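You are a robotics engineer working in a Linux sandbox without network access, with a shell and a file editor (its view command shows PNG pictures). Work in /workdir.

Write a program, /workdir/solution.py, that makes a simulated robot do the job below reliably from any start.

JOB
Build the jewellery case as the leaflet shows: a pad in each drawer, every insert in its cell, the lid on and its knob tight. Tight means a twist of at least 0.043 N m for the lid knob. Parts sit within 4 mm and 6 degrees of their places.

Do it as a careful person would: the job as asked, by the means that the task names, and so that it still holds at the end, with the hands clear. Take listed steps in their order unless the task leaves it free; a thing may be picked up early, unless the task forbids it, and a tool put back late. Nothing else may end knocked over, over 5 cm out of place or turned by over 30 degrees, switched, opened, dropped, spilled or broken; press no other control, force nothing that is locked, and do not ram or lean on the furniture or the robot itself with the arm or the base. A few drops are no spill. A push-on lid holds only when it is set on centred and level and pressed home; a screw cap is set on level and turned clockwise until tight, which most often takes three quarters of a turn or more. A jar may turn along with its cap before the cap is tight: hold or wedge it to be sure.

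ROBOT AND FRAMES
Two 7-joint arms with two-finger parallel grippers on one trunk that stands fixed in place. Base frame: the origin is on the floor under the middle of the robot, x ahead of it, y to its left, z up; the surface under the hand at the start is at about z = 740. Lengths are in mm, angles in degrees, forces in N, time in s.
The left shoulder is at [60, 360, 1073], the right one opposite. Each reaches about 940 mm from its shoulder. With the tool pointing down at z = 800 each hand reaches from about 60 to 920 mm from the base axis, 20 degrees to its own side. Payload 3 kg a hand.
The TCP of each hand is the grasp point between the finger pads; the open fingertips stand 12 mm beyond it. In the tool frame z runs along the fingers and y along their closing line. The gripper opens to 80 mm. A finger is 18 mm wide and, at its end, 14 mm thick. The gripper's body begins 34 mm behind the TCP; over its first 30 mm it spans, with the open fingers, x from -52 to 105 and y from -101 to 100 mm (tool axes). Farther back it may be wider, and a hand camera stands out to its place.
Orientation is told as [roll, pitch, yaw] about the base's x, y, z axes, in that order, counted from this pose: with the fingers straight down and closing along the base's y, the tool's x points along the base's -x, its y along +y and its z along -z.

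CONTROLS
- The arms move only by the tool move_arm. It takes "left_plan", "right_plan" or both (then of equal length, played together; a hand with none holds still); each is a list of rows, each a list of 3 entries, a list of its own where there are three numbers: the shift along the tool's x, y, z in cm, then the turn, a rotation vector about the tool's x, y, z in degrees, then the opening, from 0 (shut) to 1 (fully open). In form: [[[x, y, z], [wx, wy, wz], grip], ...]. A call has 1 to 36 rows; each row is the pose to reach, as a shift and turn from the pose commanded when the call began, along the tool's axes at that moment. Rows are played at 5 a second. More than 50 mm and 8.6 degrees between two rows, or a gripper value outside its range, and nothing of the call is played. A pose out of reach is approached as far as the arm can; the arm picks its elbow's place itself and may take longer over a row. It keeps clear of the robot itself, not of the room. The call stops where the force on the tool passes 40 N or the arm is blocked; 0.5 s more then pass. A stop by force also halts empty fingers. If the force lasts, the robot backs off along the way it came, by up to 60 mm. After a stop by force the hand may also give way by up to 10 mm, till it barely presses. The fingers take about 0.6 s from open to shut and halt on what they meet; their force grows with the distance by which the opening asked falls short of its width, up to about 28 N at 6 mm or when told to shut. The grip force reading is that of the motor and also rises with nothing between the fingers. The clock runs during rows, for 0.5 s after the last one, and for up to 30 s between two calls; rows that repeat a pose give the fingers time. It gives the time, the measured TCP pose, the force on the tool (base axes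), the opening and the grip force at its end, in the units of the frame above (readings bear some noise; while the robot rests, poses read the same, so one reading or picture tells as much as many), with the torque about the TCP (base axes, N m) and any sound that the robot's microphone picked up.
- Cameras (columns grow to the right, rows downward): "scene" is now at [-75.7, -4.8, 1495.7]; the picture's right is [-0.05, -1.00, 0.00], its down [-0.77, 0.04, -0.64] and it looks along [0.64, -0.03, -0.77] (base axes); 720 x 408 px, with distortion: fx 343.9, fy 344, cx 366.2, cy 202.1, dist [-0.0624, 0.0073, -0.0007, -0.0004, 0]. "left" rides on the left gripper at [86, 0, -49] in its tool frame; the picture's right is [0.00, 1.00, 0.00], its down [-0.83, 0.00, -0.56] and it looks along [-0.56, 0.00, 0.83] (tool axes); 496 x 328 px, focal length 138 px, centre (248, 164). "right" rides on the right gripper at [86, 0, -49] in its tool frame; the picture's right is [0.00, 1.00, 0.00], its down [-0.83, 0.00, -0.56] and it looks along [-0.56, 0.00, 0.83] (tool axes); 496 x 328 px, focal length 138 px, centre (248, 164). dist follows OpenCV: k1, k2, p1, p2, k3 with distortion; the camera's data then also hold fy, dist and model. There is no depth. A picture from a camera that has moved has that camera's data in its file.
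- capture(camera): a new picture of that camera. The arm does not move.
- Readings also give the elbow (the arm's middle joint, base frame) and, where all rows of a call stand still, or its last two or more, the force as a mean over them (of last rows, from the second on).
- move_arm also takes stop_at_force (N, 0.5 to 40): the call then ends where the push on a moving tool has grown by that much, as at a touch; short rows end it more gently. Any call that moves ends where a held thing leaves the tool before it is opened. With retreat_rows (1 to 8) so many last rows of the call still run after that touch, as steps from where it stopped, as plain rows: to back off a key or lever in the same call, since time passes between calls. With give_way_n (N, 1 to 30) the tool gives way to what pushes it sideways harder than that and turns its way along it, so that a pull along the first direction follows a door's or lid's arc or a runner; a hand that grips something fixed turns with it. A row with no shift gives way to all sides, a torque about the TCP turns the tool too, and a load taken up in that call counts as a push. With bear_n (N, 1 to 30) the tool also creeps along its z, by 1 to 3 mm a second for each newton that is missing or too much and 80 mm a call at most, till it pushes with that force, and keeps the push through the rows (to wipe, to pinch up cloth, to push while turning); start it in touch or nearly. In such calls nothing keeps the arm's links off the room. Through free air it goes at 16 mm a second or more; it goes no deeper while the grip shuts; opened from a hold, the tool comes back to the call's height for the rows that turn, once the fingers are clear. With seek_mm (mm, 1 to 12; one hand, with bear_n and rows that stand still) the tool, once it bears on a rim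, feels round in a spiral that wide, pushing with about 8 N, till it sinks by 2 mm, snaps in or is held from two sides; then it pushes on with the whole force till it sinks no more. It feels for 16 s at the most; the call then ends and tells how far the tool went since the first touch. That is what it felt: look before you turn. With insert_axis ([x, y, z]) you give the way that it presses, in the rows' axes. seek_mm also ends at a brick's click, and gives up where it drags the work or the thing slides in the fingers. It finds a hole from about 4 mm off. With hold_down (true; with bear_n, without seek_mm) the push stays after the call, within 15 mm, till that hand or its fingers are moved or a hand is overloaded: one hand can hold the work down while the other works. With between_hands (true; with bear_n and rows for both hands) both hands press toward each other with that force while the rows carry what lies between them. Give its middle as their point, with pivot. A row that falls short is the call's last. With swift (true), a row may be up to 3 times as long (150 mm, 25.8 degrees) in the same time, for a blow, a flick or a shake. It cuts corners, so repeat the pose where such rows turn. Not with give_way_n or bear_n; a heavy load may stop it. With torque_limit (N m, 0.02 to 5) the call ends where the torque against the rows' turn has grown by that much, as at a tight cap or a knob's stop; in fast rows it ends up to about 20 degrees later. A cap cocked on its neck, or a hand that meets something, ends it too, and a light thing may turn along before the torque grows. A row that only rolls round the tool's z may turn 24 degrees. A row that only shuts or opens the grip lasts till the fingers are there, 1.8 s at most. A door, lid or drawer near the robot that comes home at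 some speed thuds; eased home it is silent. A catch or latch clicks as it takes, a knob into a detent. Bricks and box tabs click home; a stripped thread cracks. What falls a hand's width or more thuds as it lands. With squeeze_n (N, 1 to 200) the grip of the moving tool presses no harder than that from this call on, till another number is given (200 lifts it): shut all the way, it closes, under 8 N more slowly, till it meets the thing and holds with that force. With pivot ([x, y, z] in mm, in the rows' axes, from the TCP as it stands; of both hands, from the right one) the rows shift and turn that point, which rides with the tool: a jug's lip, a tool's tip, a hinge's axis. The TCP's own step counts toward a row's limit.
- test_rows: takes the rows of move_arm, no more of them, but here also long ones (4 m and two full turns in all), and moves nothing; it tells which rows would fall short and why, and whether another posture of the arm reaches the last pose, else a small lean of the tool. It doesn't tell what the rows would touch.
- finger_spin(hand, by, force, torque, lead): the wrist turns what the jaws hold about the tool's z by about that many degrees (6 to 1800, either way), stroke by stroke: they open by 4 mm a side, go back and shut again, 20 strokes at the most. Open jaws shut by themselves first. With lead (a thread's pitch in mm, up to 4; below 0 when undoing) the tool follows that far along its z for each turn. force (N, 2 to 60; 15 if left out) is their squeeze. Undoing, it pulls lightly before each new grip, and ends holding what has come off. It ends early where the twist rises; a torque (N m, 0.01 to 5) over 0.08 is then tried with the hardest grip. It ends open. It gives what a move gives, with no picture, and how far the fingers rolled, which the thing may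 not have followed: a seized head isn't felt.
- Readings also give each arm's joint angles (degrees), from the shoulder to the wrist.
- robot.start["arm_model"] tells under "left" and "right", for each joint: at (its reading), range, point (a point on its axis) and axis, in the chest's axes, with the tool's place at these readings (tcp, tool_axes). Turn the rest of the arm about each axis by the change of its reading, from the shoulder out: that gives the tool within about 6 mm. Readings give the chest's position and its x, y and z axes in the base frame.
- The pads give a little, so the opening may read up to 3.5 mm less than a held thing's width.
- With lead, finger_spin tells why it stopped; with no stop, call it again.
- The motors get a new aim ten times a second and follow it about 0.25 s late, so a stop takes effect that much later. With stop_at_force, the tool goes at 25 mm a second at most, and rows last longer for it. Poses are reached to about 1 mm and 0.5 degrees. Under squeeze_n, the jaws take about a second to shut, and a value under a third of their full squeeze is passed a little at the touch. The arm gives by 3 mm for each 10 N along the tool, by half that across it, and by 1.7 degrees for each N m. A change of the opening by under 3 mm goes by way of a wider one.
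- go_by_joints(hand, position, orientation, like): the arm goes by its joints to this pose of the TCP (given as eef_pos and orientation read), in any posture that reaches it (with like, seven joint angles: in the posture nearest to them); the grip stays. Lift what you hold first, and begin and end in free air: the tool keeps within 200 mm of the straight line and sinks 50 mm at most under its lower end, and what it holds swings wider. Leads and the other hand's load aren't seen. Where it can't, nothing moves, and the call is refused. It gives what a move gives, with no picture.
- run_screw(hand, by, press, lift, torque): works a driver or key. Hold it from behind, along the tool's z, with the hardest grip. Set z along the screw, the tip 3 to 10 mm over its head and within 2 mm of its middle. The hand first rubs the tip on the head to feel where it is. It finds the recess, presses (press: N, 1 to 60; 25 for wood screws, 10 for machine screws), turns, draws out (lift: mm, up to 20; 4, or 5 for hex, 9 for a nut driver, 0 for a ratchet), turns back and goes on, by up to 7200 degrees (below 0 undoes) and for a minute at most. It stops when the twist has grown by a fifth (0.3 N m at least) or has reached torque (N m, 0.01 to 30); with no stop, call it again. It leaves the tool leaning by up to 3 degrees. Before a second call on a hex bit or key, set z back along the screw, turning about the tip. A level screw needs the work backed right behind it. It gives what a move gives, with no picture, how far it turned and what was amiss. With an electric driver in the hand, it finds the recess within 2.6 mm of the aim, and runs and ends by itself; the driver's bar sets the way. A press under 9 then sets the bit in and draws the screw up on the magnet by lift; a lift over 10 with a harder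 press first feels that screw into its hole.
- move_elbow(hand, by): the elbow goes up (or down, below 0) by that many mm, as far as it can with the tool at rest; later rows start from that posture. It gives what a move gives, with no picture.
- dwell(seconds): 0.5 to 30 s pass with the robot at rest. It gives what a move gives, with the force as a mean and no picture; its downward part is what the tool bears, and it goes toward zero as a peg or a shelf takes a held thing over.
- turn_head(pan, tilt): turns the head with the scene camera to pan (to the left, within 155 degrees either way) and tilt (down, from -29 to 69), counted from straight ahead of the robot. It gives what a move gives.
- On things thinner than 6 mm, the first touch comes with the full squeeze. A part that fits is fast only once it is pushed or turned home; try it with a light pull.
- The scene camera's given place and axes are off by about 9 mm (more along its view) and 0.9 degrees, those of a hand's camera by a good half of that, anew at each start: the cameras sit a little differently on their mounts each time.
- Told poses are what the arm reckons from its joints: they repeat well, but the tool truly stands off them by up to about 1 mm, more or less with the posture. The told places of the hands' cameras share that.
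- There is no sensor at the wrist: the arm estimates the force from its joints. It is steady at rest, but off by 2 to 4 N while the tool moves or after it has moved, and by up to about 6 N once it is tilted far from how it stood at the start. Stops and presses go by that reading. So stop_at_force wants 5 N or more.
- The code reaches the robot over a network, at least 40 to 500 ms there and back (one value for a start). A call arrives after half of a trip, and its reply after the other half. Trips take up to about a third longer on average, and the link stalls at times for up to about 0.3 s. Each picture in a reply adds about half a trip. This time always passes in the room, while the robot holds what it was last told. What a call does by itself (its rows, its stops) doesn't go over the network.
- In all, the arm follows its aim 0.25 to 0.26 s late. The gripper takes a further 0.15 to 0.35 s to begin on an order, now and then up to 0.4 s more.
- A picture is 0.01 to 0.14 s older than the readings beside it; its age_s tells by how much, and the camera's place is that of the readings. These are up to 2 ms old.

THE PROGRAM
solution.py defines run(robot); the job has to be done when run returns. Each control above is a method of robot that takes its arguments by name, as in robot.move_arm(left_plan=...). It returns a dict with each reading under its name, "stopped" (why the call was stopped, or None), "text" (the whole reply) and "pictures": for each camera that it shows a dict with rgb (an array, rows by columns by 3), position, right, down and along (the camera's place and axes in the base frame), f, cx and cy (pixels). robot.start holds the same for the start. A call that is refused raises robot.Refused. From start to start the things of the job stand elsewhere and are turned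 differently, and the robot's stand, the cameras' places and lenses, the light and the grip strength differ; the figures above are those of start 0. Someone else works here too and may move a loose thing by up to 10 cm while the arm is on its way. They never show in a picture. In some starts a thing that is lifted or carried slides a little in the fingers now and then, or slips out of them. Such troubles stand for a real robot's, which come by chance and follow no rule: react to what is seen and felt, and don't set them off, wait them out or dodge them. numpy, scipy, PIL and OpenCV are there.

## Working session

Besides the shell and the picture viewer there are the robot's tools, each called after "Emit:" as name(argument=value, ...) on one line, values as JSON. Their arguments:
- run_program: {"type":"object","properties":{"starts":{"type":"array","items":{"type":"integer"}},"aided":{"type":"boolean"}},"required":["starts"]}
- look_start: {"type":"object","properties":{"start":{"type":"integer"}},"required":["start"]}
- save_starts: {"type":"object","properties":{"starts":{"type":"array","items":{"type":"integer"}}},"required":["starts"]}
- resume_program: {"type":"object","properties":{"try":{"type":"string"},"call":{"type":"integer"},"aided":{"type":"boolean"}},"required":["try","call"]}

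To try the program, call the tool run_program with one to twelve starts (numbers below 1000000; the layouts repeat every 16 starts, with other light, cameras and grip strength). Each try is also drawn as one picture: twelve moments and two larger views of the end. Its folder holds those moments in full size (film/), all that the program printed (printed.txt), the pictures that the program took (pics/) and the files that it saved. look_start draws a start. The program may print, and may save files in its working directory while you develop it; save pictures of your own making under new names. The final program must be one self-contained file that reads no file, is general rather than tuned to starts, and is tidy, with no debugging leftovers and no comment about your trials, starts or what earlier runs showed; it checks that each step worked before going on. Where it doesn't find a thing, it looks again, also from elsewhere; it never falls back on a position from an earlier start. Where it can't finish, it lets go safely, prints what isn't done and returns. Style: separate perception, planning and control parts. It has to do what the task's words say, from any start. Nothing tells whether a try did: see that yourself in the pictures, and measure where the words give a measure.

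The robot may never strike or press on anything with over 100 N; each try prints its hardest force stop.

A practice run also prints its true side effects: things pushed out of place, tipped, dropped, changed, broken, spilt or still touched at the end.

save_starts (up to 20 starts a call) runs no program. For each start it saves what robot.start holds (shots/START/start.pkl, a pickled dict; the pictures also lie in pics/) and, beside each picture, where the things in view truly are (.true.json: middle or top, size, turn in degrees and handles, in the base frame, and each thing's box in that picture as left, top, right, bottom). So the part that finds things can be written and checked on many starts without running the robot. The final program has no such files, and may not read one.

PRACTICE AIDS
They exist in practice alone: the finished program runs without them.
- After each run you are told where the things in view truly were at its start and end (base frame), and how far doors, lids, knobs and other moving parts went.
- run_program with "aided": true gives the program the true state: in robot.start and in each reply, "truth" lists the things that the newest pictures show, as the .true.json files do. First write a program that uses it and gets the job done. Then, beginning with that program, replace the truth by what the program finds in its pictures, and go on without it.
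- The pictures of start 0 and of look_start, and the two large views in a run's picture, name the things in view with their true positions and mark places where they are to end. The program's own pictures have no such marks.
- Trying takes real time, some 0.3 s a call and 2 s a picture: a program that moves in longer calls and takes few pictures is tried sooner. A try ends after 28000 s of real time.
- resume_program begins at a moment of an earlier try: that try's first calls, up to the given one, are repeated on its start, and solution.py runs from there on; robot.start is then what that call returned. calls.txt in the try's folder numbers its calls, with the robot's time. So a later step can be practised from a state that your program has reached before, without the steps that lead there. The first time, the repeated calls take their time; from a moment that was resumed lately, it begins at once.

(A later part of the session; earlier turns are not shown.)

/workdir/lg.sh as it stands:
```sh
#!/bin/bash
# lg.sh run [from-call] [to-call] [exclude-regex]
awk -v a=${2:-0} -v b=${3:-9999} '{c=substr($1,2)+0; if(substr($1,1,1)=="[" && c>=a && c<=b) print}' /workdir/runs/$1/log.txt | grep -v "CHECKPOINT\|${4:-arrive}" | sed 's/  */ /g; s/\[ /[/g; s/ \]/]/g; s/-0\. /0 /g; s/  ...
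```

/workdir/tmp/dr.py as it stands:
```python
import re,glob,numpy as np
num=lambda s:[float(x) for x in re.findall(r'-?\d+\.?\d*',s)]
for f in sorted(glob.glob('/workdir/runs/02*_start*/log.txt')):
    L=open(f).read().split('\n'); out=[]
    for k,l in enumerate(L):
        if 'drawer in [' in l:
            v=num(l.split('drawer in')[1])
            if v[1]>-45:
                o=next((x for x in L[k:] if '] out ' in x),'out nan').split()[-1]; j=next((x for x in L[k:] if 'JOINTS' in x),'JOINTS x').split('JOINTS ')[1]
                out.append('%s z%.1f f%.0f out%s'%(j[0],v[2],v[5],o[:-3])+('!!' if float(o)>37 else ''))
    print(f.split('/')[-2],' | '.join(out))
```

Emit:
run_program(starts=[68,69,71,72,73,74,75,76,77,78,79,80], aided=true)

```text
start 68: the program ran to its end; ended at 1164 s after 501 calls; force stops 0; side effects: none; picture: runs/028_start68/film.png
truly, at the start (base frame, mm): jewellery case middle [707.0, -214.0, 774.0], turned -1.0 degrees; small drawer middle [507.0, -23.0, 755.0], turned -89.0 degrees; drawer pad middle [759.0, -14.0, 748.0], turned -172.0 degrees; small drawer middle [651.0, -87.0, 755.0], turned -91.0 degrees; drawer pad middle [635.0, 77.0, 748.0], turned 172.0 degrees; small drawer middle [478.0, 251.0, 755.0], turned -103.0 degrees; drawer pad middle [818.0, 170.0, 748.0], turned -9.0 degrees; long divider middle [633.0, 336.0, 759.0], turned 2.0 degrees; short divider middle [634.0, 304.0, 759.0], turned 2.0 degrees; short divider middle [635.0, 272.0, 759.0], turned 2.0 degrees; ring roll middle [698.0, -606.0, 748.0], turned -132.0 degrees; ring roll middle [693.0, -382.0, 748.0], turned 30.0 degrees; ring roll middle [567.0, -187.0, 748.0], turned 1.0 degrees; watch pillow middle [466.0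, -255.0, 753.0], turned -138.0 degrees; stud pad middle [599.0, -404.0, 748.0], turned 49.0 degrees; watch pillow middle [524.0, -132.0, 753.0], turned 89.0 degrees
truly, at the end (base frame, mm): jewellery case middle [499.0, 81.0, 774.0], turned 80.0 degrees; small drawer middle [496.0, 25.0, 759.0], turned 80.0 degrees; small drawer middle [506.0, 80.0, 759.0], turned 80.0 degrees; small drawer middle [516.0, 134.0, 759.0], turned 79.0 degrees; long divider middle [499.0, 81.0, 793.0], turned -100.0 degrees; short divider middle [495.0, 55.0, 793.0], turned 170.0 degrees; short divider middle [504.0, 107.0, 793.0], turned 170.0 degrees; ring roll middle [514.0, 25.0, 787.0], turned -99.0 degrees; ring roll middle [531.0, 23.0, 787.0], turned 80.0 degrees; ring roll middle [499.0, 28.0, 787.0], turned 81.0 degrees; watch pillow middle [483.0, 137.0, 792.0], turned -100.0 degrees; stud pad middle [532.0, 129.0, 787.0], turned 80.0 degrees; watch pillow middle [474.0, 85.0, 792.0], turned 80.0 degrees; stud pad middle [524.0, 76.0, 787.0], turned 80.0 degrees; window lid middle [499.0, 81.0, 809.0], turned -100.0 degrees; lid knob middle [499.0, 81.0, 824.0], turned 38.0 degrees

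start 69: the program ran to its end; ended at 1079 s after 510 calls; force stops 0; side effects: none; picture: runs/028_start69/film.png
truly, at the start (base frame, mm): jewellery case middle [768.0, 106.0, 774.0], turned 85.0 degrees; small drawer middle [622.0, 205.0, 755.0], turned 72.0 degrees; drawer pad middle [699.0, 403.0, 748.0], turned 44.0 degrees; small drawer middle [493.0, 295.0, 755.0], turned -92.0 degrees; drawer pad middle [754.0, 275.0, 748.0], turned 133.0 degrees; small drawer middle [533.0, 371.0, 755.0], turned -86.0 degrees; drawer pad middle [598.0, 50.0, 748.0], turned 111.0 degrees; long divider middle [520.0, 527.0, 759.0], turned 9.0 degrees; short divider middle [525.0, 496.0, 759.0], turned 9.0 degrees; short divider middle [530.0, 464.0, 759.0], turned 9.0 degrees; ring roll middle [518.0, -250.0, 748.0], turned 162.0 degrees; ring roll middle [804.0, -367.0, 748.0], turned 136.0 degrees; ring roll middle [553.0, -70.0, 748.0], turned -113.0 degrees; watch pillow middle [463.0, 112.0, 753.0], turned 49.0 degrees; stud pad middle [481.0, -96.0, 748.0], turned -39.0 degrees; watch pillow middle [491.0, -176.0, 753.0], turned -168.0 degrees
truly, at the end (base frame, mm): jewellery case middle [600.0, 18.0, 774.0], turned 160.0 degrees; long divider middle [600.0, 18.0, 793.0], turned 160.0 degrees; short divider middle [624.0, 9.0, 793.0], turned -110.0 degrees; short divider middle [575.0, 27.0, 793.0], turned -110.0 degrees; ring roll middle [664.0, 39.0, 787.0], turned 160.0 degrees; ring roll middle [652.0, 9.0, 787.0], turned 160.0 degrees; ring roll middle [658.0, 24.0, 787.0], turned 160.0 degrees; watch pillow middle [591.0, -5.0, 792.0], turned -20.0 degrees; stud pad middle [609.0, 41.0, 787.0], turned -20.0 degrees; watch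 pillow middle [542.0, 13.0, 792.0], turned 160.0 degrees; stud pad middle [558.0, 60.0, 787.0], turned -20.0 degrees; window lid middle [599.0, 18.0, 809.0], turned 160.0 degrees; lid knob middle [599.0, 18.0, 824.0], turned -8.0 degrees; yellow t-shirt middle [559.0, -588.0, 773.0], its own corners (two of the hem, then the upper outer ends) [[539.0, -637.0, 746.0], [545.0, -571.0, 745.0], [539.0, -503.0, 745.0], [597.0, -654.0, 745.0]], the middle of its top edge [574.0, -533.0, 765.0], 20% lying open; carton tray middle [664.0, -590.0, 775.0], turned -90.0 degrees; yellow t-shirt middle [769.0, -592.0, 773.0], its own corners (two of the hem, then the upper outer ends) [[789.0, -543.0, 746.0], [783.0, -609.0, 745.0], [789.0, -677.0, 745.0], [731.0, -526.0, 745.0]], the middle of its top edge [754.0, -647.0, 765.0], 20% lying open

start 71: the program ran to its end; ended at 1249 s after 560 calls; force stops 0; side effects: none; picture: runs/028_start71/film.png
truly, at the start (base frame, mm): jewellery case middle [664.0, -50.0, 774.0], turned -179.0 degrees; small drawer middle [666.0, 68.0, 755.0], turned 94.0 degrees; drawer pad middle [821.0, -60.0, 748.0], turned 54.0 degrees; small drawer middle [564.0, 209.0, 755.0], turned 172.0 degrees; drawer pad middle [814.0, 110.0, 748.0], turned -167.0 degrees; small drawer middle [691.0, 220.0, 755.0], turned 0.0 degrees; drawer pad middle [854.0, 298.0, 748.0], turned -124.0 degrees; long divider middle [695.0, 411.0, 759.0], turned 27.0 degrees; short divider middle [710.0, 383.0, 759.0], turned 27.0 degrees; short divider middle [725.0, 354.0, 759.0], turned 27.0 degrees; ring roll middle [583.0, -483.0, 748.0], turned -69.0 degrees; ring roll middle [648.0, -146.0, 748.0], turned 92.0 degrees; ring roll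 middle [674.0, -444.0, 748.0], turned -29.0 degrees; watch pillow middle [560.0, -258.0, 753.0], turned 107.0 degrees; stud pad middle [594.0, -170.0, 748.0], turned 97.0 degrees; watch pillow middle [567.0, -389.0, 753.0], turned -97.0 degrees
truly, at the end (base frame, mm): jewellery case middle [559.0, 63.0, 774.0], turned 11.0 degrees; small drawer middle [614.0, 67.0, 759.0], turned 11.0 degrees; long divider middle [559.0, 63.0, 793.0], turned 11.0 degrees; short divider middle [533.0, 58.0, 793.0], turned -79.0 degrees; short divider middle [585.0, 68.0, 793.0], turned -79.0 degrees; ring roll middle [513.0, 28.0, 787.0], turned -169.0 degrees; ring roll middle [515.0, 13.0, 787.0], turned 11.0 degrees; ring roll middle [510.0, 44.0, 787.0], turned -169.0 degrees; watch pillow middle [554.0, 88.0, 792.0], turned 11.0 degrees; stud pad middle [564.0, 39.0, 787.0], turned 11.0 degrees; watch pillow middle [606.0, 98.0, 792.0], turned 12.0 degrees; stud pad middle [616.0, 49.0, 787.0], turned 12.0 degrees; window lid middle [559.0, 63.0, 809.0], turned 11.0 degrees; lid knob middle [559.0, 63.0, 824.0], turned 9.0 degrees; yellow t-shirt middle [610.0, -688.0, 773.0], its own corners (two of the hem, then the upper outer ends) [[590.0, -736.0, 746.0], [595.0, -671.0, 745.0], [589.0, -603.0, 745.0], [647.0, -753.0, 745.0]], the middle of its top edge [624.0, -633.0, 765.0], 20% lying open; carton tray middle [714.0, -690.0, 775.0], turned -90.0 degrees

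start 72: the program ran to its end; ended at 1135 s after 494 calls; force stops 0; side effects: none; picture: runs/028_start72/film.png
truly, at the start (base frame, mm): jewellery case middle [522.0, -72.0, 774.0], turned 97.0 degrees; small drawer middle [433.0, 156.0, 755.0], turned 135.0 degrees; drawer pad middle [736.0, -66.0, 748.0], turned -177.0 degrees; small drawer middle [800.0, 221.0, 755.0], turned 95.0 degrees; drawer pad middle [571.0, 151.0, 748.0], turned 29.0 degrees; small drawer middle [398.0, 3.0, 755.0], turned 178.0 degrees; drawer pad middle [690.0, 57.0, 748.0], turned 138.0 degrees; long divider middle [567.0, 359.0, 759.0], turned -3.0 degrees; short divider middle [565.0, 327.0, 759.0], turned -3.0 degrees; short divider middle [563.0, 295.0, 759.0], turned -3.0 degrees; ring roll middle [630.0, -555.0, 748.0], turned 61.0 degrees; ring roll middle [440.0, -410.0, 748.0], turned -20.0 degrees; ring roll middle [670.0, -403.0, 748.0], turned -20.0 degrees; watch pillow middle [419.0, -230.0, 753.0], turned 89.0 degrees; stud pad middle [648.0, -131.0, 748.0], turned -73.0 degrees; watch pillow middle [532.0, -452.0, 753.0], turned 56.0 degrees
truly, at the end (base frame, mm): jewellery case middle [439.0, -103.0, 774.0], turned -179.0 degrees; small drawer middle [439.0, -96.0, 759.0], turned -179.0 degrees; small drawer middle [383.0, -97.0, 759.0], turned -179.0 degrees; small drawer middle [494.0, -96.0, 759.0], turned -179.0 degrees; long divider middle [439.0, -103.0, 793.0], turned -179.0 degrees; short divider middle [465.0, -102.0, 793.0], turned -89.0 degrees; short divider middle [412.0, -103.0, 793.0], turned -89.0 degrees; ring roll middle [492.0, -76.0, 787.0], turned -179.0 degrees; ring roll middle [491.0, -92.0, 787.0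], turned 1.0 degrees; ring roll middle [491.0, -61.0, 787.0], turned 1.0 degrees; watch pillow middle [440.0, -128.0, 792.0], turned -179.0 degrees; stud pad middle [439.0, -78.0, 787.0], turned 0.0 degrees; watch pillow middle [386.0, -128.0, 792.0], turned -179.0 degrees; stud pad middle [385.0, -79.0, 787.0], turned 0.0 degrees; window lid middle [439.0, -103.0, 809.0], turned 1.0 degrees; lid knob middle [439.0, -103.0, 824.0], turned -113.0 degrees

start 73: the program ran to its end; ended at 1270 s after 520 calls; force stops 0; side effects: none; picture: runs/028_start73/film.png
truly, at the start (base frame, mm): jewellery case middle [729.0, -62.0, 774.0], turned -82.0 degrees; small drawer middle [564.0, -113.0, 755.0], turned 90.0 degrees; drawer pad middle [773.0, 89.0, 748.0], turned -87.0 degrees; small drawer middle [531.0, 102.0, 755.0], turned -139.0 degrees; drawer pad middle [745.0, 200.0, 748.0], turned 141.0 degrees; small drawer middle [482.0, 234.0, 755.0], turned -80.0 degrees; drawer pad middle [744.0, 311.0, 748.0], turned -82.0 degrees; long divider middle [496.0, 413.0, 759.0], turned 6.0 degrees; short divider middle [499.0, 381.0, 759.0], turned 6.0 degrees; short divider middle [502.0, 349.0, 759.0], turned 6.0 degrees; ring roll middle [488.0, -358.0, 748.0], turned -91.0 degrees; ring roll middle [687.0, -512.0, 748.0], turned -44.0 degrees; ring roll middle [646.0, -406.0, 748.0], turned -60.0 degrees; watch pillow middle [463.0, -9.0, 753.0], turned 169.0 degrees; stud pad middle [640.0, -202.0, 748.0], turned -109.0 degrees; watch pillow middle [608.0, -288.0, 753.0], turned -36.0 degrees
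truly, at the end (base frame, mm): jewellery case middle [509.0, -43.0, 774.0], turned -1.0 degrees; long divider middle [510.0, -43.0, 793.0], turned -1.0 degrees; short divider middle [484.0, -43.0, 793.0], turned -91.0 degrees; short divider middle [536.0, -43.0, 793.0], turned -91.0 degrees; ring roll middle [457.0, -51.0, 787.0], turned -1.0 degrees; ring roll middle [457.0, -66.0, 787.0], turned -1.0 degrees; ring roll middle [457.0, -82.0, 787.0], turned -1.0 degrees; watch pillow middle [511.0, -18.0, 792.0], turned -1.0 degrees; stud pad middle [563.0, -68.0, 787.0], turned 179.0 degrees; watch pillow middle [563.0, -19.0, 792.0], turned 179.0 degrees; stud pad middle [510.0, -67.0, 787.0], turned 179.0 degrees; window lid middle [510.0, -43.0, 809.0], turned 180.0 degrees; lid knob middle [510.0, -43.0, 824.0], turned 38.0 degrees; yellow t-shirt middle [560.0, -688.0, 773.0], its own corners (two of the hem, then the upper outer ends) [[540.0, -737.0, 746.0], [545.0, -671.0, 745.0], [539.0, -603.0, 745.0], [597.0, -754.0, 745.0]], the middle of its top edge [574.0, -633.0, 765.0], 20% lying open; carton tray middle [664.0, -690.0, 775.0], turned -90.0 degrees; ring box lid middle [611.0, 753.0, 750.0], turned 7.0 degrees

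start 74: the program ran to its end; ended at 1274 s after 581 calls; force stops 0; side effects: none; picture: runs/028_start74/film.png
truly, at the start (base frame, mm): jewellery case middle [732.0, -2.0, 774.0], turned -115.0 degrees; small drawer middle [532.0, 120.0, 755.0], turned 174.0 degrees; drawer pad middle [640.0, 159.0, 748.0], turned -86.0 degrees; small drawer middle [498.0, 267.0, 755.0], turned -99.0 degrees; drawer pad middle [669.0, 237.0, 748.0], turned 81.0 degrees; small drawer middle [463.0, 398.0, 755.0], turned -18.0 degrees; drawer pad middle [832.0, 339.0, 748.0], turned 125.0 degrees; long divider middle [601.0, 479.0, 759.0], turned -7.0 degrees; short divider middle [597.0, 448.0, 759.0], turned -7.0 degrees; short divider middle [593.0, 416.0, 759.0], turned -7.0 degrees; ring roll middle [562.0, -22.0, 748.0], turned -115.0 degrees; ring roll middle [478.0, -218.0, 748.0], turned 20.0 degrees; ring roll middle [465.0, -133.0, 748.0], turned -78.0 degrees; watch pillow middle [565.0, -105.0, 753.0], turned -128.0 degrees; stud pad middle [553.0, -270.0, 748.0], turned -50.0 degrees; watch pillow middle [659.0, -325.0, 753.0], turned -73.0 degrees
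truly, at the end (base frame, mm): jewellery case middle [656.0, 12.0, 774.0], turned -157.0 degrees; small drawer middle [705.0, 40.0, 759.0], turned -157.0 degrees; small drawer middle [603.0, -3.0, 759.0], turned -158.0 degrees; small drawer middle [654.0, 18.0, 759.0], turned -157.0 degrees; long divider middle [657.0, 12.0, 793.0], turned -157.0 degrees; short divider middle [681.0, 22.0, 793.0], turned -67.0 degrees; short divider middle [632.0, 2.0, 793.0], turned -67.0 degrees; ring roll middle [695.0, 56.0, 787.0], turned 23.0 degrees; ring roll middle [701.0, 40.0, 787.0], turned 23.0 degrees; ring roll middle [689.0, 70.0, 787.0], turned 23.0 degrees; watch pillow middle [616.0, -31.0, 792.0], turned -157.0 degrees; stud pad middle [646.0, 35.0, 787.0], turned 22.0 degrees; watch pillow middle [666.0, -11.0, 792.0], turned 23.0 degrees; stud pad middle [598.0, 14.0, 787.0], turned -158.0 degrees; window lid middle [656.0, 12.0, 809.0], turned -157.0 degrees; lid knob middle [656.0, 12.0, 824.0], turned -93.0 degrees

start 75: the program ran to its end; ended at 1052 s after 355 calls; force stops 0; side effects: none; picture: runs/028_start75/film.png
truly, at the start (base frame, mm): jewellery case middle [653.0, -131.0, 774.0], turned -165.0 degrees; small drawer middle [493.0, 16.0, 755.0], turned -89.0 degrees; drawer pad middle [628.0, 46.0, 748.0], turned -80.0 degrees; small drawer middle [480.0, 106.0, 755.0], turned -87.0 degrees; drawer pad middle [729.0, 39.0, 748.0], turned -177.0 degrees; small drawer middle [428.0, 181.0, 755.0], turned -94.0 degrees; drawer pad middle [751.0, 211.0, 748.0], turned 3.0 degrees; long divider middle [550.0, 317.0, 759.0], turned -8.0 degrees; short divider middle [546.0, 285.0, 759.0], turned -8.0 degrees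; short divider middle [542.0, 254.0, 759.0], turned -8.0 degrees; ring roll middle [431.0, -433.0, 748.0], turned 121.0 degrees; ring roll middle [568.0, -487.0, 748.0], turned -128.0 degrees; ring roll middle [700.0, -566.0, 748.0], turned -168.0 degrees; watch pillow middle [432.0, -268.0, 753.0], turned 76.0 degrees; stud pad middle [512.0, -296.0, 748.0], turned -76.0 degrees; watch pillow middle [523.0, -582.0, 753.0], turned 42.0 degrees
truly, at the end (base frame, mm): jewellery case middle [460.0, -121.0, 774.0], turned 90.0 degrees; small drawer middle [493.0, 16.0, 755.0], turned -89.0 degrees; drawer pad middle [434.0, 181.0, 750.0], turned 86.0 degrees; small drawer middle [481.0, 106.0, 755.0], turned -87.0 degrees; drawer pad middle [730.0, 155.0, 748.0], turned -60.0 degrees; small drawer middle [428.0, 181.0, 755.0], turned -94.0 degrees; drawer pad middle [486.0, 106.0, 750.0], turned -87.0 degrees; long divider middle [550.0, 317.0, 759.0], turned -8.0 degrees; short divider middle [546.0, 285.0, 759.0], turned -8.0 degrees; short divider middle [542.0, 254.0, 759.0], turned -8.0 degrees; ring roll middle [431.0, -433.0, 748.0], turned 121.0 degrees; ring roll middle [568.0, -487.0, 748.0], turned -128.0 degrees; ring roll middle [700.0, -566.0, 748.0], turned -168.0 degrees; watch pillow middle [432.0, -268.0, 753.0], turned 76.0 degrees; stud pad middle [512.0, -296.0, 748.0], turned -76.0 degrees; watch pillow middle [523.0, -582.0, 753.0], turned 42.0 degrees
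<run_path>.Stuck: a pad in a drawer doesn't go in

start 76: the program ran to its end; ended at 1145 s after 540 calls; force stops 0; side effects: none; picture: runs/028_start76/film.png
truly, at the start (base frame, mm): jewellery case middle [789.0, 56.0, 774.0], turned -167.0 degrees; small drawer middle [576.0, 74.0, 755.0], turned 31.0 degrees; drawer pad middle [851.0, 194.0, 748.0], turned -84.0 degrees; small drawer middle [545.0, 207.0, 755.0], turned -109.0 degrees; drawer pad middle [702.0, 215.0, 748.0], turned -93.0 degrees; small drawer middle [489.0, 356.0, 755.0], turned -166.0 degrees; drawer pad middle [767.0, 352.0, 748.0], turned -73.0 degrees; long divider middle [598.0, 451.0, 759.0], turned 5.0 degrees; short divider middle [601.0, 419.0, 759.0], turned 5.0 degrees; short divider middle [604.0, 387.0, 759.0], turned 5.0 degrees; ring roll middle [614.0, -62.0, 748.0], turned 37.0 degrees; ring roll middle [602.0, -137.0, 748.0], turned -128.0 degrees; ring roll middle [503.0, -340.0, 748.0], turned -8.0 degrees; watch pillow middle [613.0, -238.0, 753.0], turned 171.0 degrees; stud pad middle [790.0, -447.0, 748.0], turned 95.0 degrees; watch pillow middle [713.0, -333.0, 753.0], turned 76.0 degrees
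truly, at the end (base frame, mm): jewellery case middle [536.0, -39.0, 774.0], turned 175.0 degrees; small drawer middle [536.0, -33.0, 759.0], turned 175.0 degrees; small drawer middle [592.0, -37.0, 759.0], turned 175.0 degrees; small drawer middle [481.0, -28.0, 759.0], turned 175.0 degrees; long divider middle [536.0, -39.0, 793.0], turned 175.0 degrees; short divider middle [562.0, -41.0, 793.0], turned -95.0 degrees; short divider middle [510.0, -37.0, 793.0], turned -95.0 degrees; ring roll middle [592.0, -3.0, 787.0], turned -5.0 degrees; ring roll middle [590.0, -18.0, 787.0], turned 175.0 degrees; ring roll middle [589.0, -34.0, 787.0], turned 175.0 degrees; watch pillow middle [534.0, -64.0, 792.0], turned 175.0 degrees; stud pad middle [486.0, -10.0, 787.0], turned 175.0 degrees; watch pillow middle [482.0, -60.0, 792.0], turned 175.0 degrees; stud pad middle [538.0, -14.0, 787.0], turned -5.0 degrees; window lid middle [536.0, -39.0, 809.0], turned -4.0 degrees; lid knob middle [536.0, -39.0, 824.0], turned -47.0 degrees

start 77: the program ran to its end; ended at 1287 s after 551 calls; force stops 0; side effects: none; picture: runs/028_start77/film.png
truly, at the start (base frame, mm): jewellery case middle [756.0, 11.0, 774.0], turned 28.0 degrees; small drawer middle [626.0, 157.0, 755.0], turned -77.0 degrees; drawer pad middle [496.0, -11.0, 748.0], turned -10.0 degrees; small drawer middle [556.0, 243.0, 755.0], turned -88.0 degrees; drawer pad middle [782.0, 220.0, 748.0], turned -71.0 degrees; small drawer middle [612.0, 328.0, 755.0], turned -96.0 degrees; drawer pad middle [848.0, 310.0, 748.0], turned 88.0 degrees; long divider middle [711.0, 461.0, 759.0], turned 9.0 degrees; short divider middle [716.0, 430.0, 759.0], turned 9.0 degrees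; short divider middle [721.0, 398.0, 759.0], turned 9.0 degrees; ring roll middle [586.0, -42.0, 748.0], turned -86.0 degrees; ring roll middle [683.0, -243.0, 748.0], turned -109.0 degrees; ring roll middle [768.0, -181.0, 748.0], turned 92.0 degrees; watch pillow middle [561.0, -274.0, 753.0], turned -17.0 degrees; stud pad middle [604.0, -169.0, 748.0], turned -9.0 degrees; watch pillow middle [555.0, -428.0, 753.0], turned 134.0 degrees
truly, at the end (base frame, mm): jewellery case middle [538.0, -21.0, 774.0], turned 175.0 degrees; small drawer middle [538.0, -15.0, 759.0], turned 175.0 degrees; small drawer middle [593.0, -19.0, 759.0], turned 175.0 degrees; small drawer middle [483.0, -10.0, 759.0], turned 175.0 degrees; long divider middle [538.0, -21.0, 793.0], turned 175.0 degrees; short divider middle [564.0, -23.0, 793.0], turned -95.0 degrees; short divider middle [511.0, -19.0, 793.0], turned -95.0 degrees; ring roll middle [592.0, -1.0, 787.0], turned -6.0 degrees; ring roll middle [594.0, 15.0, 787.0], turned 175.0 degrees; ring roll middle [590.0, -16.0, 787.0], turned -6.0 degrees; watch pillow middle [536.0, -46.0, 792.0], turned -5.0 degrees; stud pad middle [540.0, 4.0, 787.0], turned -5.0 degrees; watch pillow middle [483.0, -42.0, 792.0], turned 175.0 degrees; stud pad middle [487.0, 8.0, 787.0], turned 176.0 degrees; window lid middle [538.0, -21.0, 809.0], turned 175.0 degrees; lid knob middle [538.0, -21.0, 824.0], turned -163.0 degrees

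start 78: the program ran to its end; ended at 1205 s after 534 calls; force stops 0; side effects: none; picture: runs/028_start78/film.png
truly, at the start (base frame, mm): jewellery case middle [711.0, -164.0, 774.0], turned -93.0 degrees; small drawer middle [440.0, 75.0, 755.0], turned 171.0 degrees; drawer pad middle [735.0, 80.0, 748.0], turned -9.0 degrees; small drawer middle [501.0, -107.0, 755.0], turned -14.0 degrees; drawer pad middle [624.0, 162.0, 748.0], turned 97.0 degrees; small drawer middle [463.0, 239.0, 755.0], turned -140.0 degrees; drawer pad middle [623.0, 7.0, 748.0], turned 164.0 degrees; long divider middle [627.0, 308.0, 759.0], turned 6.0 degrees; short divider middle [631.0, 277.0, 759.0], turned 6.0 degrees; short divider middle [634.0, 245.0, 759.0], turned 6.0 degrees; ring roll middle [573.0, -561.0, 748.0], turned 109.0 degrees; ring roll middle [506.0, -571.0, 748.0], turned -48.0 degrees; ring roll middle [792.0, -346.0, 748.0], turned -125.0 degrees; watch pillow middle [456.0, -311.0, 753.0], turned 103.0 degrees; stud pad middle [585.0, -246.0, 748.0], turned -162.0 degrees; watch pillow middle [493.0, -461.0, 753.0], turned 93.0 degrees
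truly, at the end (base frame, mm): jewellery case middle [582.0, -19.0, 774.0], turned -50.0 degrees; small drawer middle [612.0, -66.0, 759.0], turned -50.0 degrees; small drawer middle [577.0, -22.0, 759.0], turned -50.0 degrees; small drawer middle [541.0, 20.0, 759.0], turned -50.0 degrees; long divider middle [583.0, -19.0, 793.0], turned -50.0 degrees; short divider middle [566.0, 2.0, 793.0], turned 40.0 degrees; short divider middle [600.0, -39.0, 793.0], turned 40.0 degrees; ring roll middle [529.0, 6.0, 787.0], turned 129.0 degrees; ring roll middle [541.0, 16.0, 787.0], turned 130.0 degrees; watch pillow middle [602.0, -3.0, 792.0], turned 130.0 degrees; stud pad middle [597.0, -75.0, 787.0], turned -50.0 degrees; watch pillow middle [635.0, -44.0, 792.0], turned -50.0 degrees; stud pad middle [564.0, -34.0, 787.0], turned -51.0 degrees; window lid middle [582.0, -19.0, 809.0], turned 130.0 degrees; lid knob middle [582.0, -19.0, 824.0], turned 149.0 degrees; ring box lid middle [611.0, 653.0, 750.0], turned 7.0 degrees

start 79: the program ran to its end; ended at 1394 s after 571 calls; force stops 0; side effects: none; picture: runs/028_start79/film.png
truly, at the start (base frame, mm): jewellery case middle [745.0, -22.0, 774.0], turned -23.0 degrees; small drawer middle [501.0, 86.0, 755.0], turned -93.0 degrees; drawer pad middle [541.0, -19.0, 748.0], turned -50.0 degrees; small drawer middle [618.0, 181.0, 755.0], turned -89.0 degrees; drawer pad middle [720.0, 300.0, 748.0], turned -109.0 degrees; small drawer middle [459.0, 286.0, 755.0], turned -154.0 degrees; drawer pad middle [759.0, 154.0, 748.0], turned 7.0 degrees; long divider middle [587.0, 432.0, 759.0], turned 1.0 degrees; short divider middle [587.0, 400.0, 759.0], turned 1.0 degrees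; short divider middle [588.0, 368.0, 759.0], turned 1.0 degrees; ring roll middle [521.0, -235.0, 748.0], turned -17.0 degrees; ring roll middle [651.0, -411.0, 748.0], turned -116.0 degrees; ring roll middle [583.0, -505.0, 748.0], turned 158.0 degrees; watch pillow middle [590.0, -159.0, 753.0], turned -176.0 degrees; stud pad middle [512.0, -394.0, 748.0], turned 140.0 degrees; watch pillow middle [485.0, -156.0, 753.0], turned 168.0 degrees
truly, at the end (base frame, mm): jewellery case middle [584.0, -3.0, 774.0], turned -95.0 degrees; small drawer middle [583.0, 52.0, 759.0], turned -95.0 degrees; small drawer middle [573.0, -58.0, 759.0], turned -95.0 degrees; small drawer middle [578.0, -2.0, 759.0], turned -95.0 degrees; long divider middle [585.0, -3.0, 793.0], turned -95.0 degrees; short divider middle [587.0, 23.0, 793.0], turned -5.0 degrees; short divider middle [582.0, -29.0, 793.0], turned -6.0 degrees; ring roll middle [581.0, 49.0, 787.0], turned 85.0 degrees; ring roll middle [550.0, 52.0, 787.0], turned 85.0 degrees; ring roll middle [565.0, 51.0, 787.0], turned -95.0 degrees; watch pillow middle [605.0, -57.0, 792.0], turned -96.0 degrees; stud pad middle [561.0, -1.0, 787.0], turned 84.0 degrees; watch pillow middle [610.0, -6.0, 792.0], turned -95.0 degrees; stud pad middle [556.0, -52.0, 787.0], turned -96.0 degrees; window lid middle [585.0, -3.0, 809.0], turned 85.0 degrees; lid knob middle [585.0, -3.0, 824.0], turned 162.0 degrees

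start 80: the program ran to its end; ended at 1115 s after 494 calls; force stops 0; side effects: none; picture: runs/028_start80/film.png
truly, at the start (base frame, mm): jewellery case middle [618.0, -116.0, 774.0], turned 87.0 degrees; small drawer middle [503.0, -53.0, 755.0], turned 10.0 degrees; drawer pad middle [677.0, 41.0, 748.0], turned -125.0 degrees; small drawer middle [399.0, 27.0, 755.0], turned -15.0 degrees; drawer pad middle [642.0, 149.0, 748.0], turned 88.0 degrees; small drawer middle [456.0, 169.0, 755.0], turned 158.0 degrees; drawer pad middle [613.0, 236.0, 748.0], turned 100.0 degrees; long divider middle [542.0, 378.0, 759.0], turned 1.0 degrees; short divider middle [543.0, 346.0, 759.0], turned 1.0 degrees; short divider middle [544.0, 314.0, 759.0], turned 1.0 degrees; ring roll middle [659.0, -529.0, 748.0], turned -32.0 degrees; ring roll middle [406.0, -405.0, 748.0], turned -30.0 degrees; ring roll middle [524.0, -454.0, 748.0], turned 70.0 degrees; watch pillow middle [410.0, -89.0, 753.0], turned 120.0 degrees; stud pad middle [469.0, -321.0, 748.0], turned -170.0 degrees; watch pillow middle [486.0, -207.0, 753.0], turned -3.0 degrees
truly, at the end (base frame, mm): jewellery case middle [622.0, -101.0, 774.0], turned -139.0 degrees; small drawer middle [575.0, -132.0, 759.0], turned -139.0 degrees; small drawer middle [617.0, -96.0, 759.0], turned -139.0 degrees; small drawer middle [659.0, -59.0, 759.0], turned -139.0 degrees; long divider middle [622.0, -101.0, 793.0], turned -139.0 degrees; short divider middle [642.0, -84.0, 793.0], turned -49.0 degrees; short divider middle [602.0, -119.0, 793.0], turned -49.0 degrees; ring roll middle [645.0, -48.0, 787.0], turned 41.0 degrees; ring roll middle [635.0, -36.0, 787.0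], turned 41.0 degrees; ring roll middle [656.0, -59.0, 787.0], turned -139.0 degrees; watch pillow middle [638.0, -120.0, 792.0], turned 41.0 degrees; stud pad middle [605.0, -82.0, 787.0], turned -139.0 degrees; watch pillow middle [598.0, -154.0, 792.0], turned 41.0 degrees; stud pad middle [566.0, -117.0, 787.0], turned -139.0 degrees; window lid middle [621.0, -101.0, 809.0], turned -138.0 degrees; lid knob middle [621.0, -101.0, 824.0], turned 80.0 degrees
```

```bash
cd /workdir; ./sm.sh 028; W=170 ./lg.sh 028_start75 23 170 "JOINTS\|arrive\|feel" | head -120
```

```text
== 028_start68 28 grips

== 028_start69 28 grips

== 028_start71 32 grips
 <47 pick failed> <136 STOPPED stopped in row 12 (right hand): >
 137 REAL drawer:
== 028_start72 28 grips

== 028_start73 30 grips
 <334 pick failed>
== 028_start74 33 grips
 <110 STOPPED stopped in row 8 (left hand): th>
 111 REAL drawer pad: <221 SETBACK the case has moved>
== 028_start75 33 grips
 <354 EXC Traceback (most recent call last):>
== 028_start76 33 grips
 <337 STOPPED stopped in row 21 (right hand): >
 338 REAL ring roll:
== 028_start77 32 grips
 <61 pick failed>
== 028_start78 31 grips
 <32 pick failed>
== 028_start79 32 grips
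 <356 STOPPED stopped in row 12 (right hand): >
 357 REAL ring roll:
== 028_start80 28 grips

23 site 14 10.73 ([460. -120.],90.00)
23 aside stud pad (1.40,right,[505. -385.])
25 standing stud pad 1.00 [0.38 0.56 0 0 0 -0.08] v10
28 grip stud pad 45.40 45.70 31.90
36 standing case 0.01 [16.05 5.73 0 0 0 -5.03] v11
36 search case ([580.34 -83.63 740.])
36 site 14 8.33 ([460. -120.],90.00)
38 standing case 0.71 [0.96 0 0 0 0 0.01] v12
41 grip case 5.80 6 31.90
45 fill a pad in a drawer (1.00,left,[628.3 45.97 740.])
48 standing drawer 0.94 [1.06 1.3 0 0 0 0.18] v13
51 standing drawer pad 1.00 [-0.1 0.05 0 0 0 0.01] v14
54 grip drawer pad 44.30 45.00 31.60
57 TRUE drawer pad tool-axes [1.13 0.14 -1.26] yaw -0.30 tilt 0
57 measure drawer pad 0.58 [-0.01 0 -1.78 0 1.19 0.] v15
57 measure drawer 0.87 [-0.01 -0.06 0 0 0 0.03] v15
59 short 1.48
63 excess drawer pad 1.10
64 fill a pad in a drawer (1.84,left,[752.46 210.32 740.])
67 standing drawer 0.96 [0.35 0.08 0 0 0 0.04] v16
69 standing drawer pad 1.00 [-0.5 -0.13 0 0 0 0.11] v17
72 grip drawer pad 44.30 45.00 31.90
74 TRUE drawer pad tool-axes [0.3 0.15 -0.55] yaw 0.40 tilt 1
74 measure drawer pad 0.40 [-0.01 0 -2.73 0 -5.31 -0.] v18
74 measure drawer 0.73 [-0.08 -0.25 0 0 0 0.13] v18
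77 short 0.38
81 excess drawer pad 1.40
82 fill a pad in a drawer None
82 aside drawer pad (2.63,left,[722.9 157.38])
82 shove drawer pad [729.68 37.57] [722.9 157.38]
85 standing drawer pad 1.00 [0.97 0.45 0 0 0 0.1] v19
92 standing drawer pad 1.00 [0.6 -2.17 0 0 0 0.13] v20
92 fill a pad in a drawer None
92 aside drawer pad (0.78,left,[730. 155.])
94 standing drawer pad 1.00 [-0.81 -0.37 0 0 0 0.1] v21
97 grip drawer pad 44.60 45.00 31.60
101 fill a pad in a drawer None
101 aside drawer pad (0.75,left,[730. 155.])
104 standing drawer pad 1.00 [0.55 1.17 0 0 0 -0.25] v22
107 grip drawer pad 44.60 45.00 32.10
111 fill a pad in a drawer None
111 aside drawer pad (0.75,left,[730. 155.])
113 standing drawer pad 1.00 [-0.42 0.31 0 0 0 0.2] v23
116 grip drawer pad 44.60 45.00 32.40
120 fill a pad in a drawer None
120 aside drawer pad (0.75,left,[730. 155.])
122 standing drawer pad 1.00 [-0.2 -0.39 0 0 0 0.25] v24
125 grip drawer pad 44.60 45.00 31.80
129 fill a pad in a drawer None
129 aside drawer pad (0.75,left,[730. 155.])
131 standing drawer pad 1.00 [0.21 -0.33 0 0 0 -0.25] v25
134 grip drawer pad 44.60 45.00 31.60
138 fill a pad in a drawer None
138 aside drawer pad (0.75,left,[730. 155.])
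140 standing drawer pad 1.00 [-0.43 -0.51 0 0 0 0.17] v26
143 grip drawer pad 44.60 45.00 32.30
147 fill a pad in a drawer None
147 aside drawer pad (0.75,left,[730. 155.])
149 standing drawer pad 1.00 [-0.35 0.26 0 0 0 -0.26] v27
152 grip drawer pad 44.60 45.00 31.60
156 fill a pad in a drawer None
156 aside drawer pad (0.75,left,[730. 155.])
158 standing drawer pad 1.00 [-0.07 -0.23 0 0 0 -0.04] v28
161 grip drawer pad 44.60 45.00 32.00
165 fill a pad in a drawer None
165 aside drawer pad (0.75,left,[730. 155.])
167 standing drawer pad 1.00 [-0.55 -0.04 0 0 0 -0.07] v29
170 grip drawer pad 44.60 45.00 31.70
```

```bash
cd /workdir && for a in "71 44 53" "73 328 344" "77 57 68" "78 28 38" "74 212 226"; do set -- $a; echo == $1; W=130 ./lg.sh 028_start$1 $2 $3 "JOINTS\|arrive"; done; for k in "long divider" "short divider" "ring roll" "drawer pad" "stud pad" "watch pillow" lid knob; do echo "$k: $(grep -h "excess $k" runs/028*/log.txt | awk '{print $NF}' | sort -n | awk '{a[NR]=$1} END{print NR, a[1], a[int(NR/2)], a[NR-1], a[NR]}')"; done; grep -h "] short" runs/028*/log.txt | awk '{print $NF}' | sort -n | tail -12 | tr '\n' ' '; grep -c "] seek" runs/028*/log.txt | tr '\n' ' '; grep -h cpu runs/028*/log.txt; python tmp/dr.py | tail -12
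```

```text
== 71
45 standing drawer pad 1.00 [-0.12 -0.14 0 0 0 -0.02] v12
47 feel [0.04 -0.01 -18.25] [0.3 -0.6 -7.1] [0. 0.4 0.] True
47 pick failed
48 fill a pad in a drawer None
48 aside drawer pad (3.49,left,[775. 125.])
50 standing drawer pad 0.00 [0. 0 0 0 0 0.] v13
50 search drawer pad ()
52 search drawer pad ([792.88 165.69 740.])
52 fill a pad in a drawer (0.97,left,[792.88 165.69 740.])
== 73
328 standing case 0.98 [1.25 0.21 0 0 0 -0.03] v53
330 standing ring roll 1.00 [-1.31 0.06 0 0 0 0.9] v54
332 feel [0.85 0.32 -16.1] [0.7 0.3 -15.5] [-0.5 -1. 0.5] False
333 grip ring roll 0.00 48.10 29.00
334 pick failed
335 fill a ring roll (1.25,right,[489.05 -357.08 740.])
337 standing case 0.98 [0.03 -0.13 0 0 0 -0.06] v55
339 standing ring roll 0.00 [0. 0 0 0 0 0.] v56
339 search ring roll ([517.81 -421.96 740.])
339 fill a ring roll (0.25,right,[517.81 -421.96 740.])
341 standing case 0.98 [-0.17 0.14 0 0 0 0.04] v57
343 standing ring roll 1.00 [-0.91 -1.17 0 0 0 -1.35] v58
== 77
59 standing drawer pad 1.00 [0.69 -0.34 0 0 0 0.17] v14
61 feel [0.28 0.03 -15.7] [0.4 -0.2 -5.3] [-0.3 1.3 0.3] True
61 pick failed
62 fill a pad in a drawer (0.60,left,[782.58 220.53 740.])
64 standing drawer 0.95 [-0.6 0.82 0 0 0 -0.01] v15
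67 standing drawer pad 0.00 [0. 0 0 0 0 0.] v16
67 search drawer pad ([732.13 267.57 740.])
67 fill a pad in a drawer (0.00,left,[732.13 267.57 740.])
== 78
28 standing drawer 1.00 [1.23 0.2 0 0 0 0.19] v11
30 feel [0.29 -0.65 -28.] [0.6 -1.1 -27.9] [-0.3 -0.1 0.8] False
31 grip drawer 0.00 50.40 15.90
32 pick failed
33 aside drawer (3.09,right,[745. -490.])
36 standing drawer 0.01 [-3.93 -0.05 0 0 0 -7.43] v12
36 search drawer ([524.72 -32.98 740.])
36 aside drawer (3.05,left,[760. 245.])
== 74
212 feel [-0.89 0.17 -18.66] [-1.2 0.7 -18.6] [-0.2 -0.7 1.2] False
213 grip drawer 49.50 50.40 6.70
217 drawer in [-54.31 -76.69 4.49] [0.2 0.2 0.1] None
221 standing case 0.03 [1.62 1.12 0 0 0 -7.31] v44
221 search case ([652.61 11.2 740.])
221 SETBACK the case has moved
223 standing case 0.93 [-0.11 -0.24 0 0 0 -0.07] v45
223 out inf
long divider: 11 -0.10 0.59 1.00 1.31
short divider: 22 0.19 0.67 1.30 1.38
ring roll: 33 0.26 0.87 1.23 1.32
drawer pad: 33 -0.50 0.60 1.10 1.40
stud pad: 22 -0.15 0.69 1.14 1.34
watch pillow: 22 -3.54 -0.12 1.19 1.19
lid: 11 -1.01 -0.50 -0.22 0.16
knob: 11 -0.83 0.29 1.09 2.08
0.77 0.78 0.84 0.85 0.99 1.00 1.43 1.48 1.58 1.78 3.61 12.70 runs/028_start68/log.txt:0 runs/028_start69/log.txt:0 runs/028_start71/log.txt:0 runs/028_start72/log.txt:0 runs/028_start73/log.txt:1 runs/028_start74/log.txt:0 runs/028_start75/log.txt:0 runs/028_start76/log.txt:0 runs/028_start77/log.txt:0 runs/028_start78/log.txt:0 runs/028_start79/log.txt:1 runs/028_start80/log.txt:0 [501 1164] cpu 46.05
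[510 1079] cpu 41.45
[560 1249] cpu 62.42
[494 1135] cpu 42.41
[520 1269] cpu 39.28
[581 1274] cpu 61.43
[355 1052] cpu 458.24
[540 1145] cpu 46.78
[551 1287] cpu 44.57
[534 1205] cpu 44.04
[571 1394] cpu 51.03
[494 1115] cpu 42.28
028_start68 l z4.4 f1 out29 | l z4.1 f1 out30 | l z3.5 f1 out29
028_start69 l z4.3 f-2 out28 | l z4.2 f-1 out31 | l z3.5 f-1 out29
028_start71 r z3.8 f2 out29 | r z4.3 f1 out29 | r z3.6 f3 out29
028_start72 l z4.1 f-1 out28 | l z4.1 f-2 out29 | l z3.6 f-1 out28
028_start73 r z3.6 f1 out29 | r z3.2 f-0 out30 | r z3.8 f0 out29
028_start74 l z3.7 f0 out29 | l z3.7 f1 out29 | l z3.6 f0 out29
028_start75 
028_start76 l z4.0 f-1 out29 | l z3.6 f-0 out29 | l z3.8 f0 out27
028_start77 l z4.7 f-0 out28 | l z4.0 f-2 out28 | l z4.0 f-0 out29
028_start78 r z4.0 f2 out28 | r z3.9 f2 out29 | r z3.8 f0 out29
028_start79 l z4.0 f0 out28 | l z3.9 f-0 out29 | l z3.8 f0 out29
028_start80 l z4.1 f-1 out29 | l z4.3 f-3 out29 | l z3.9 f1 out29
```

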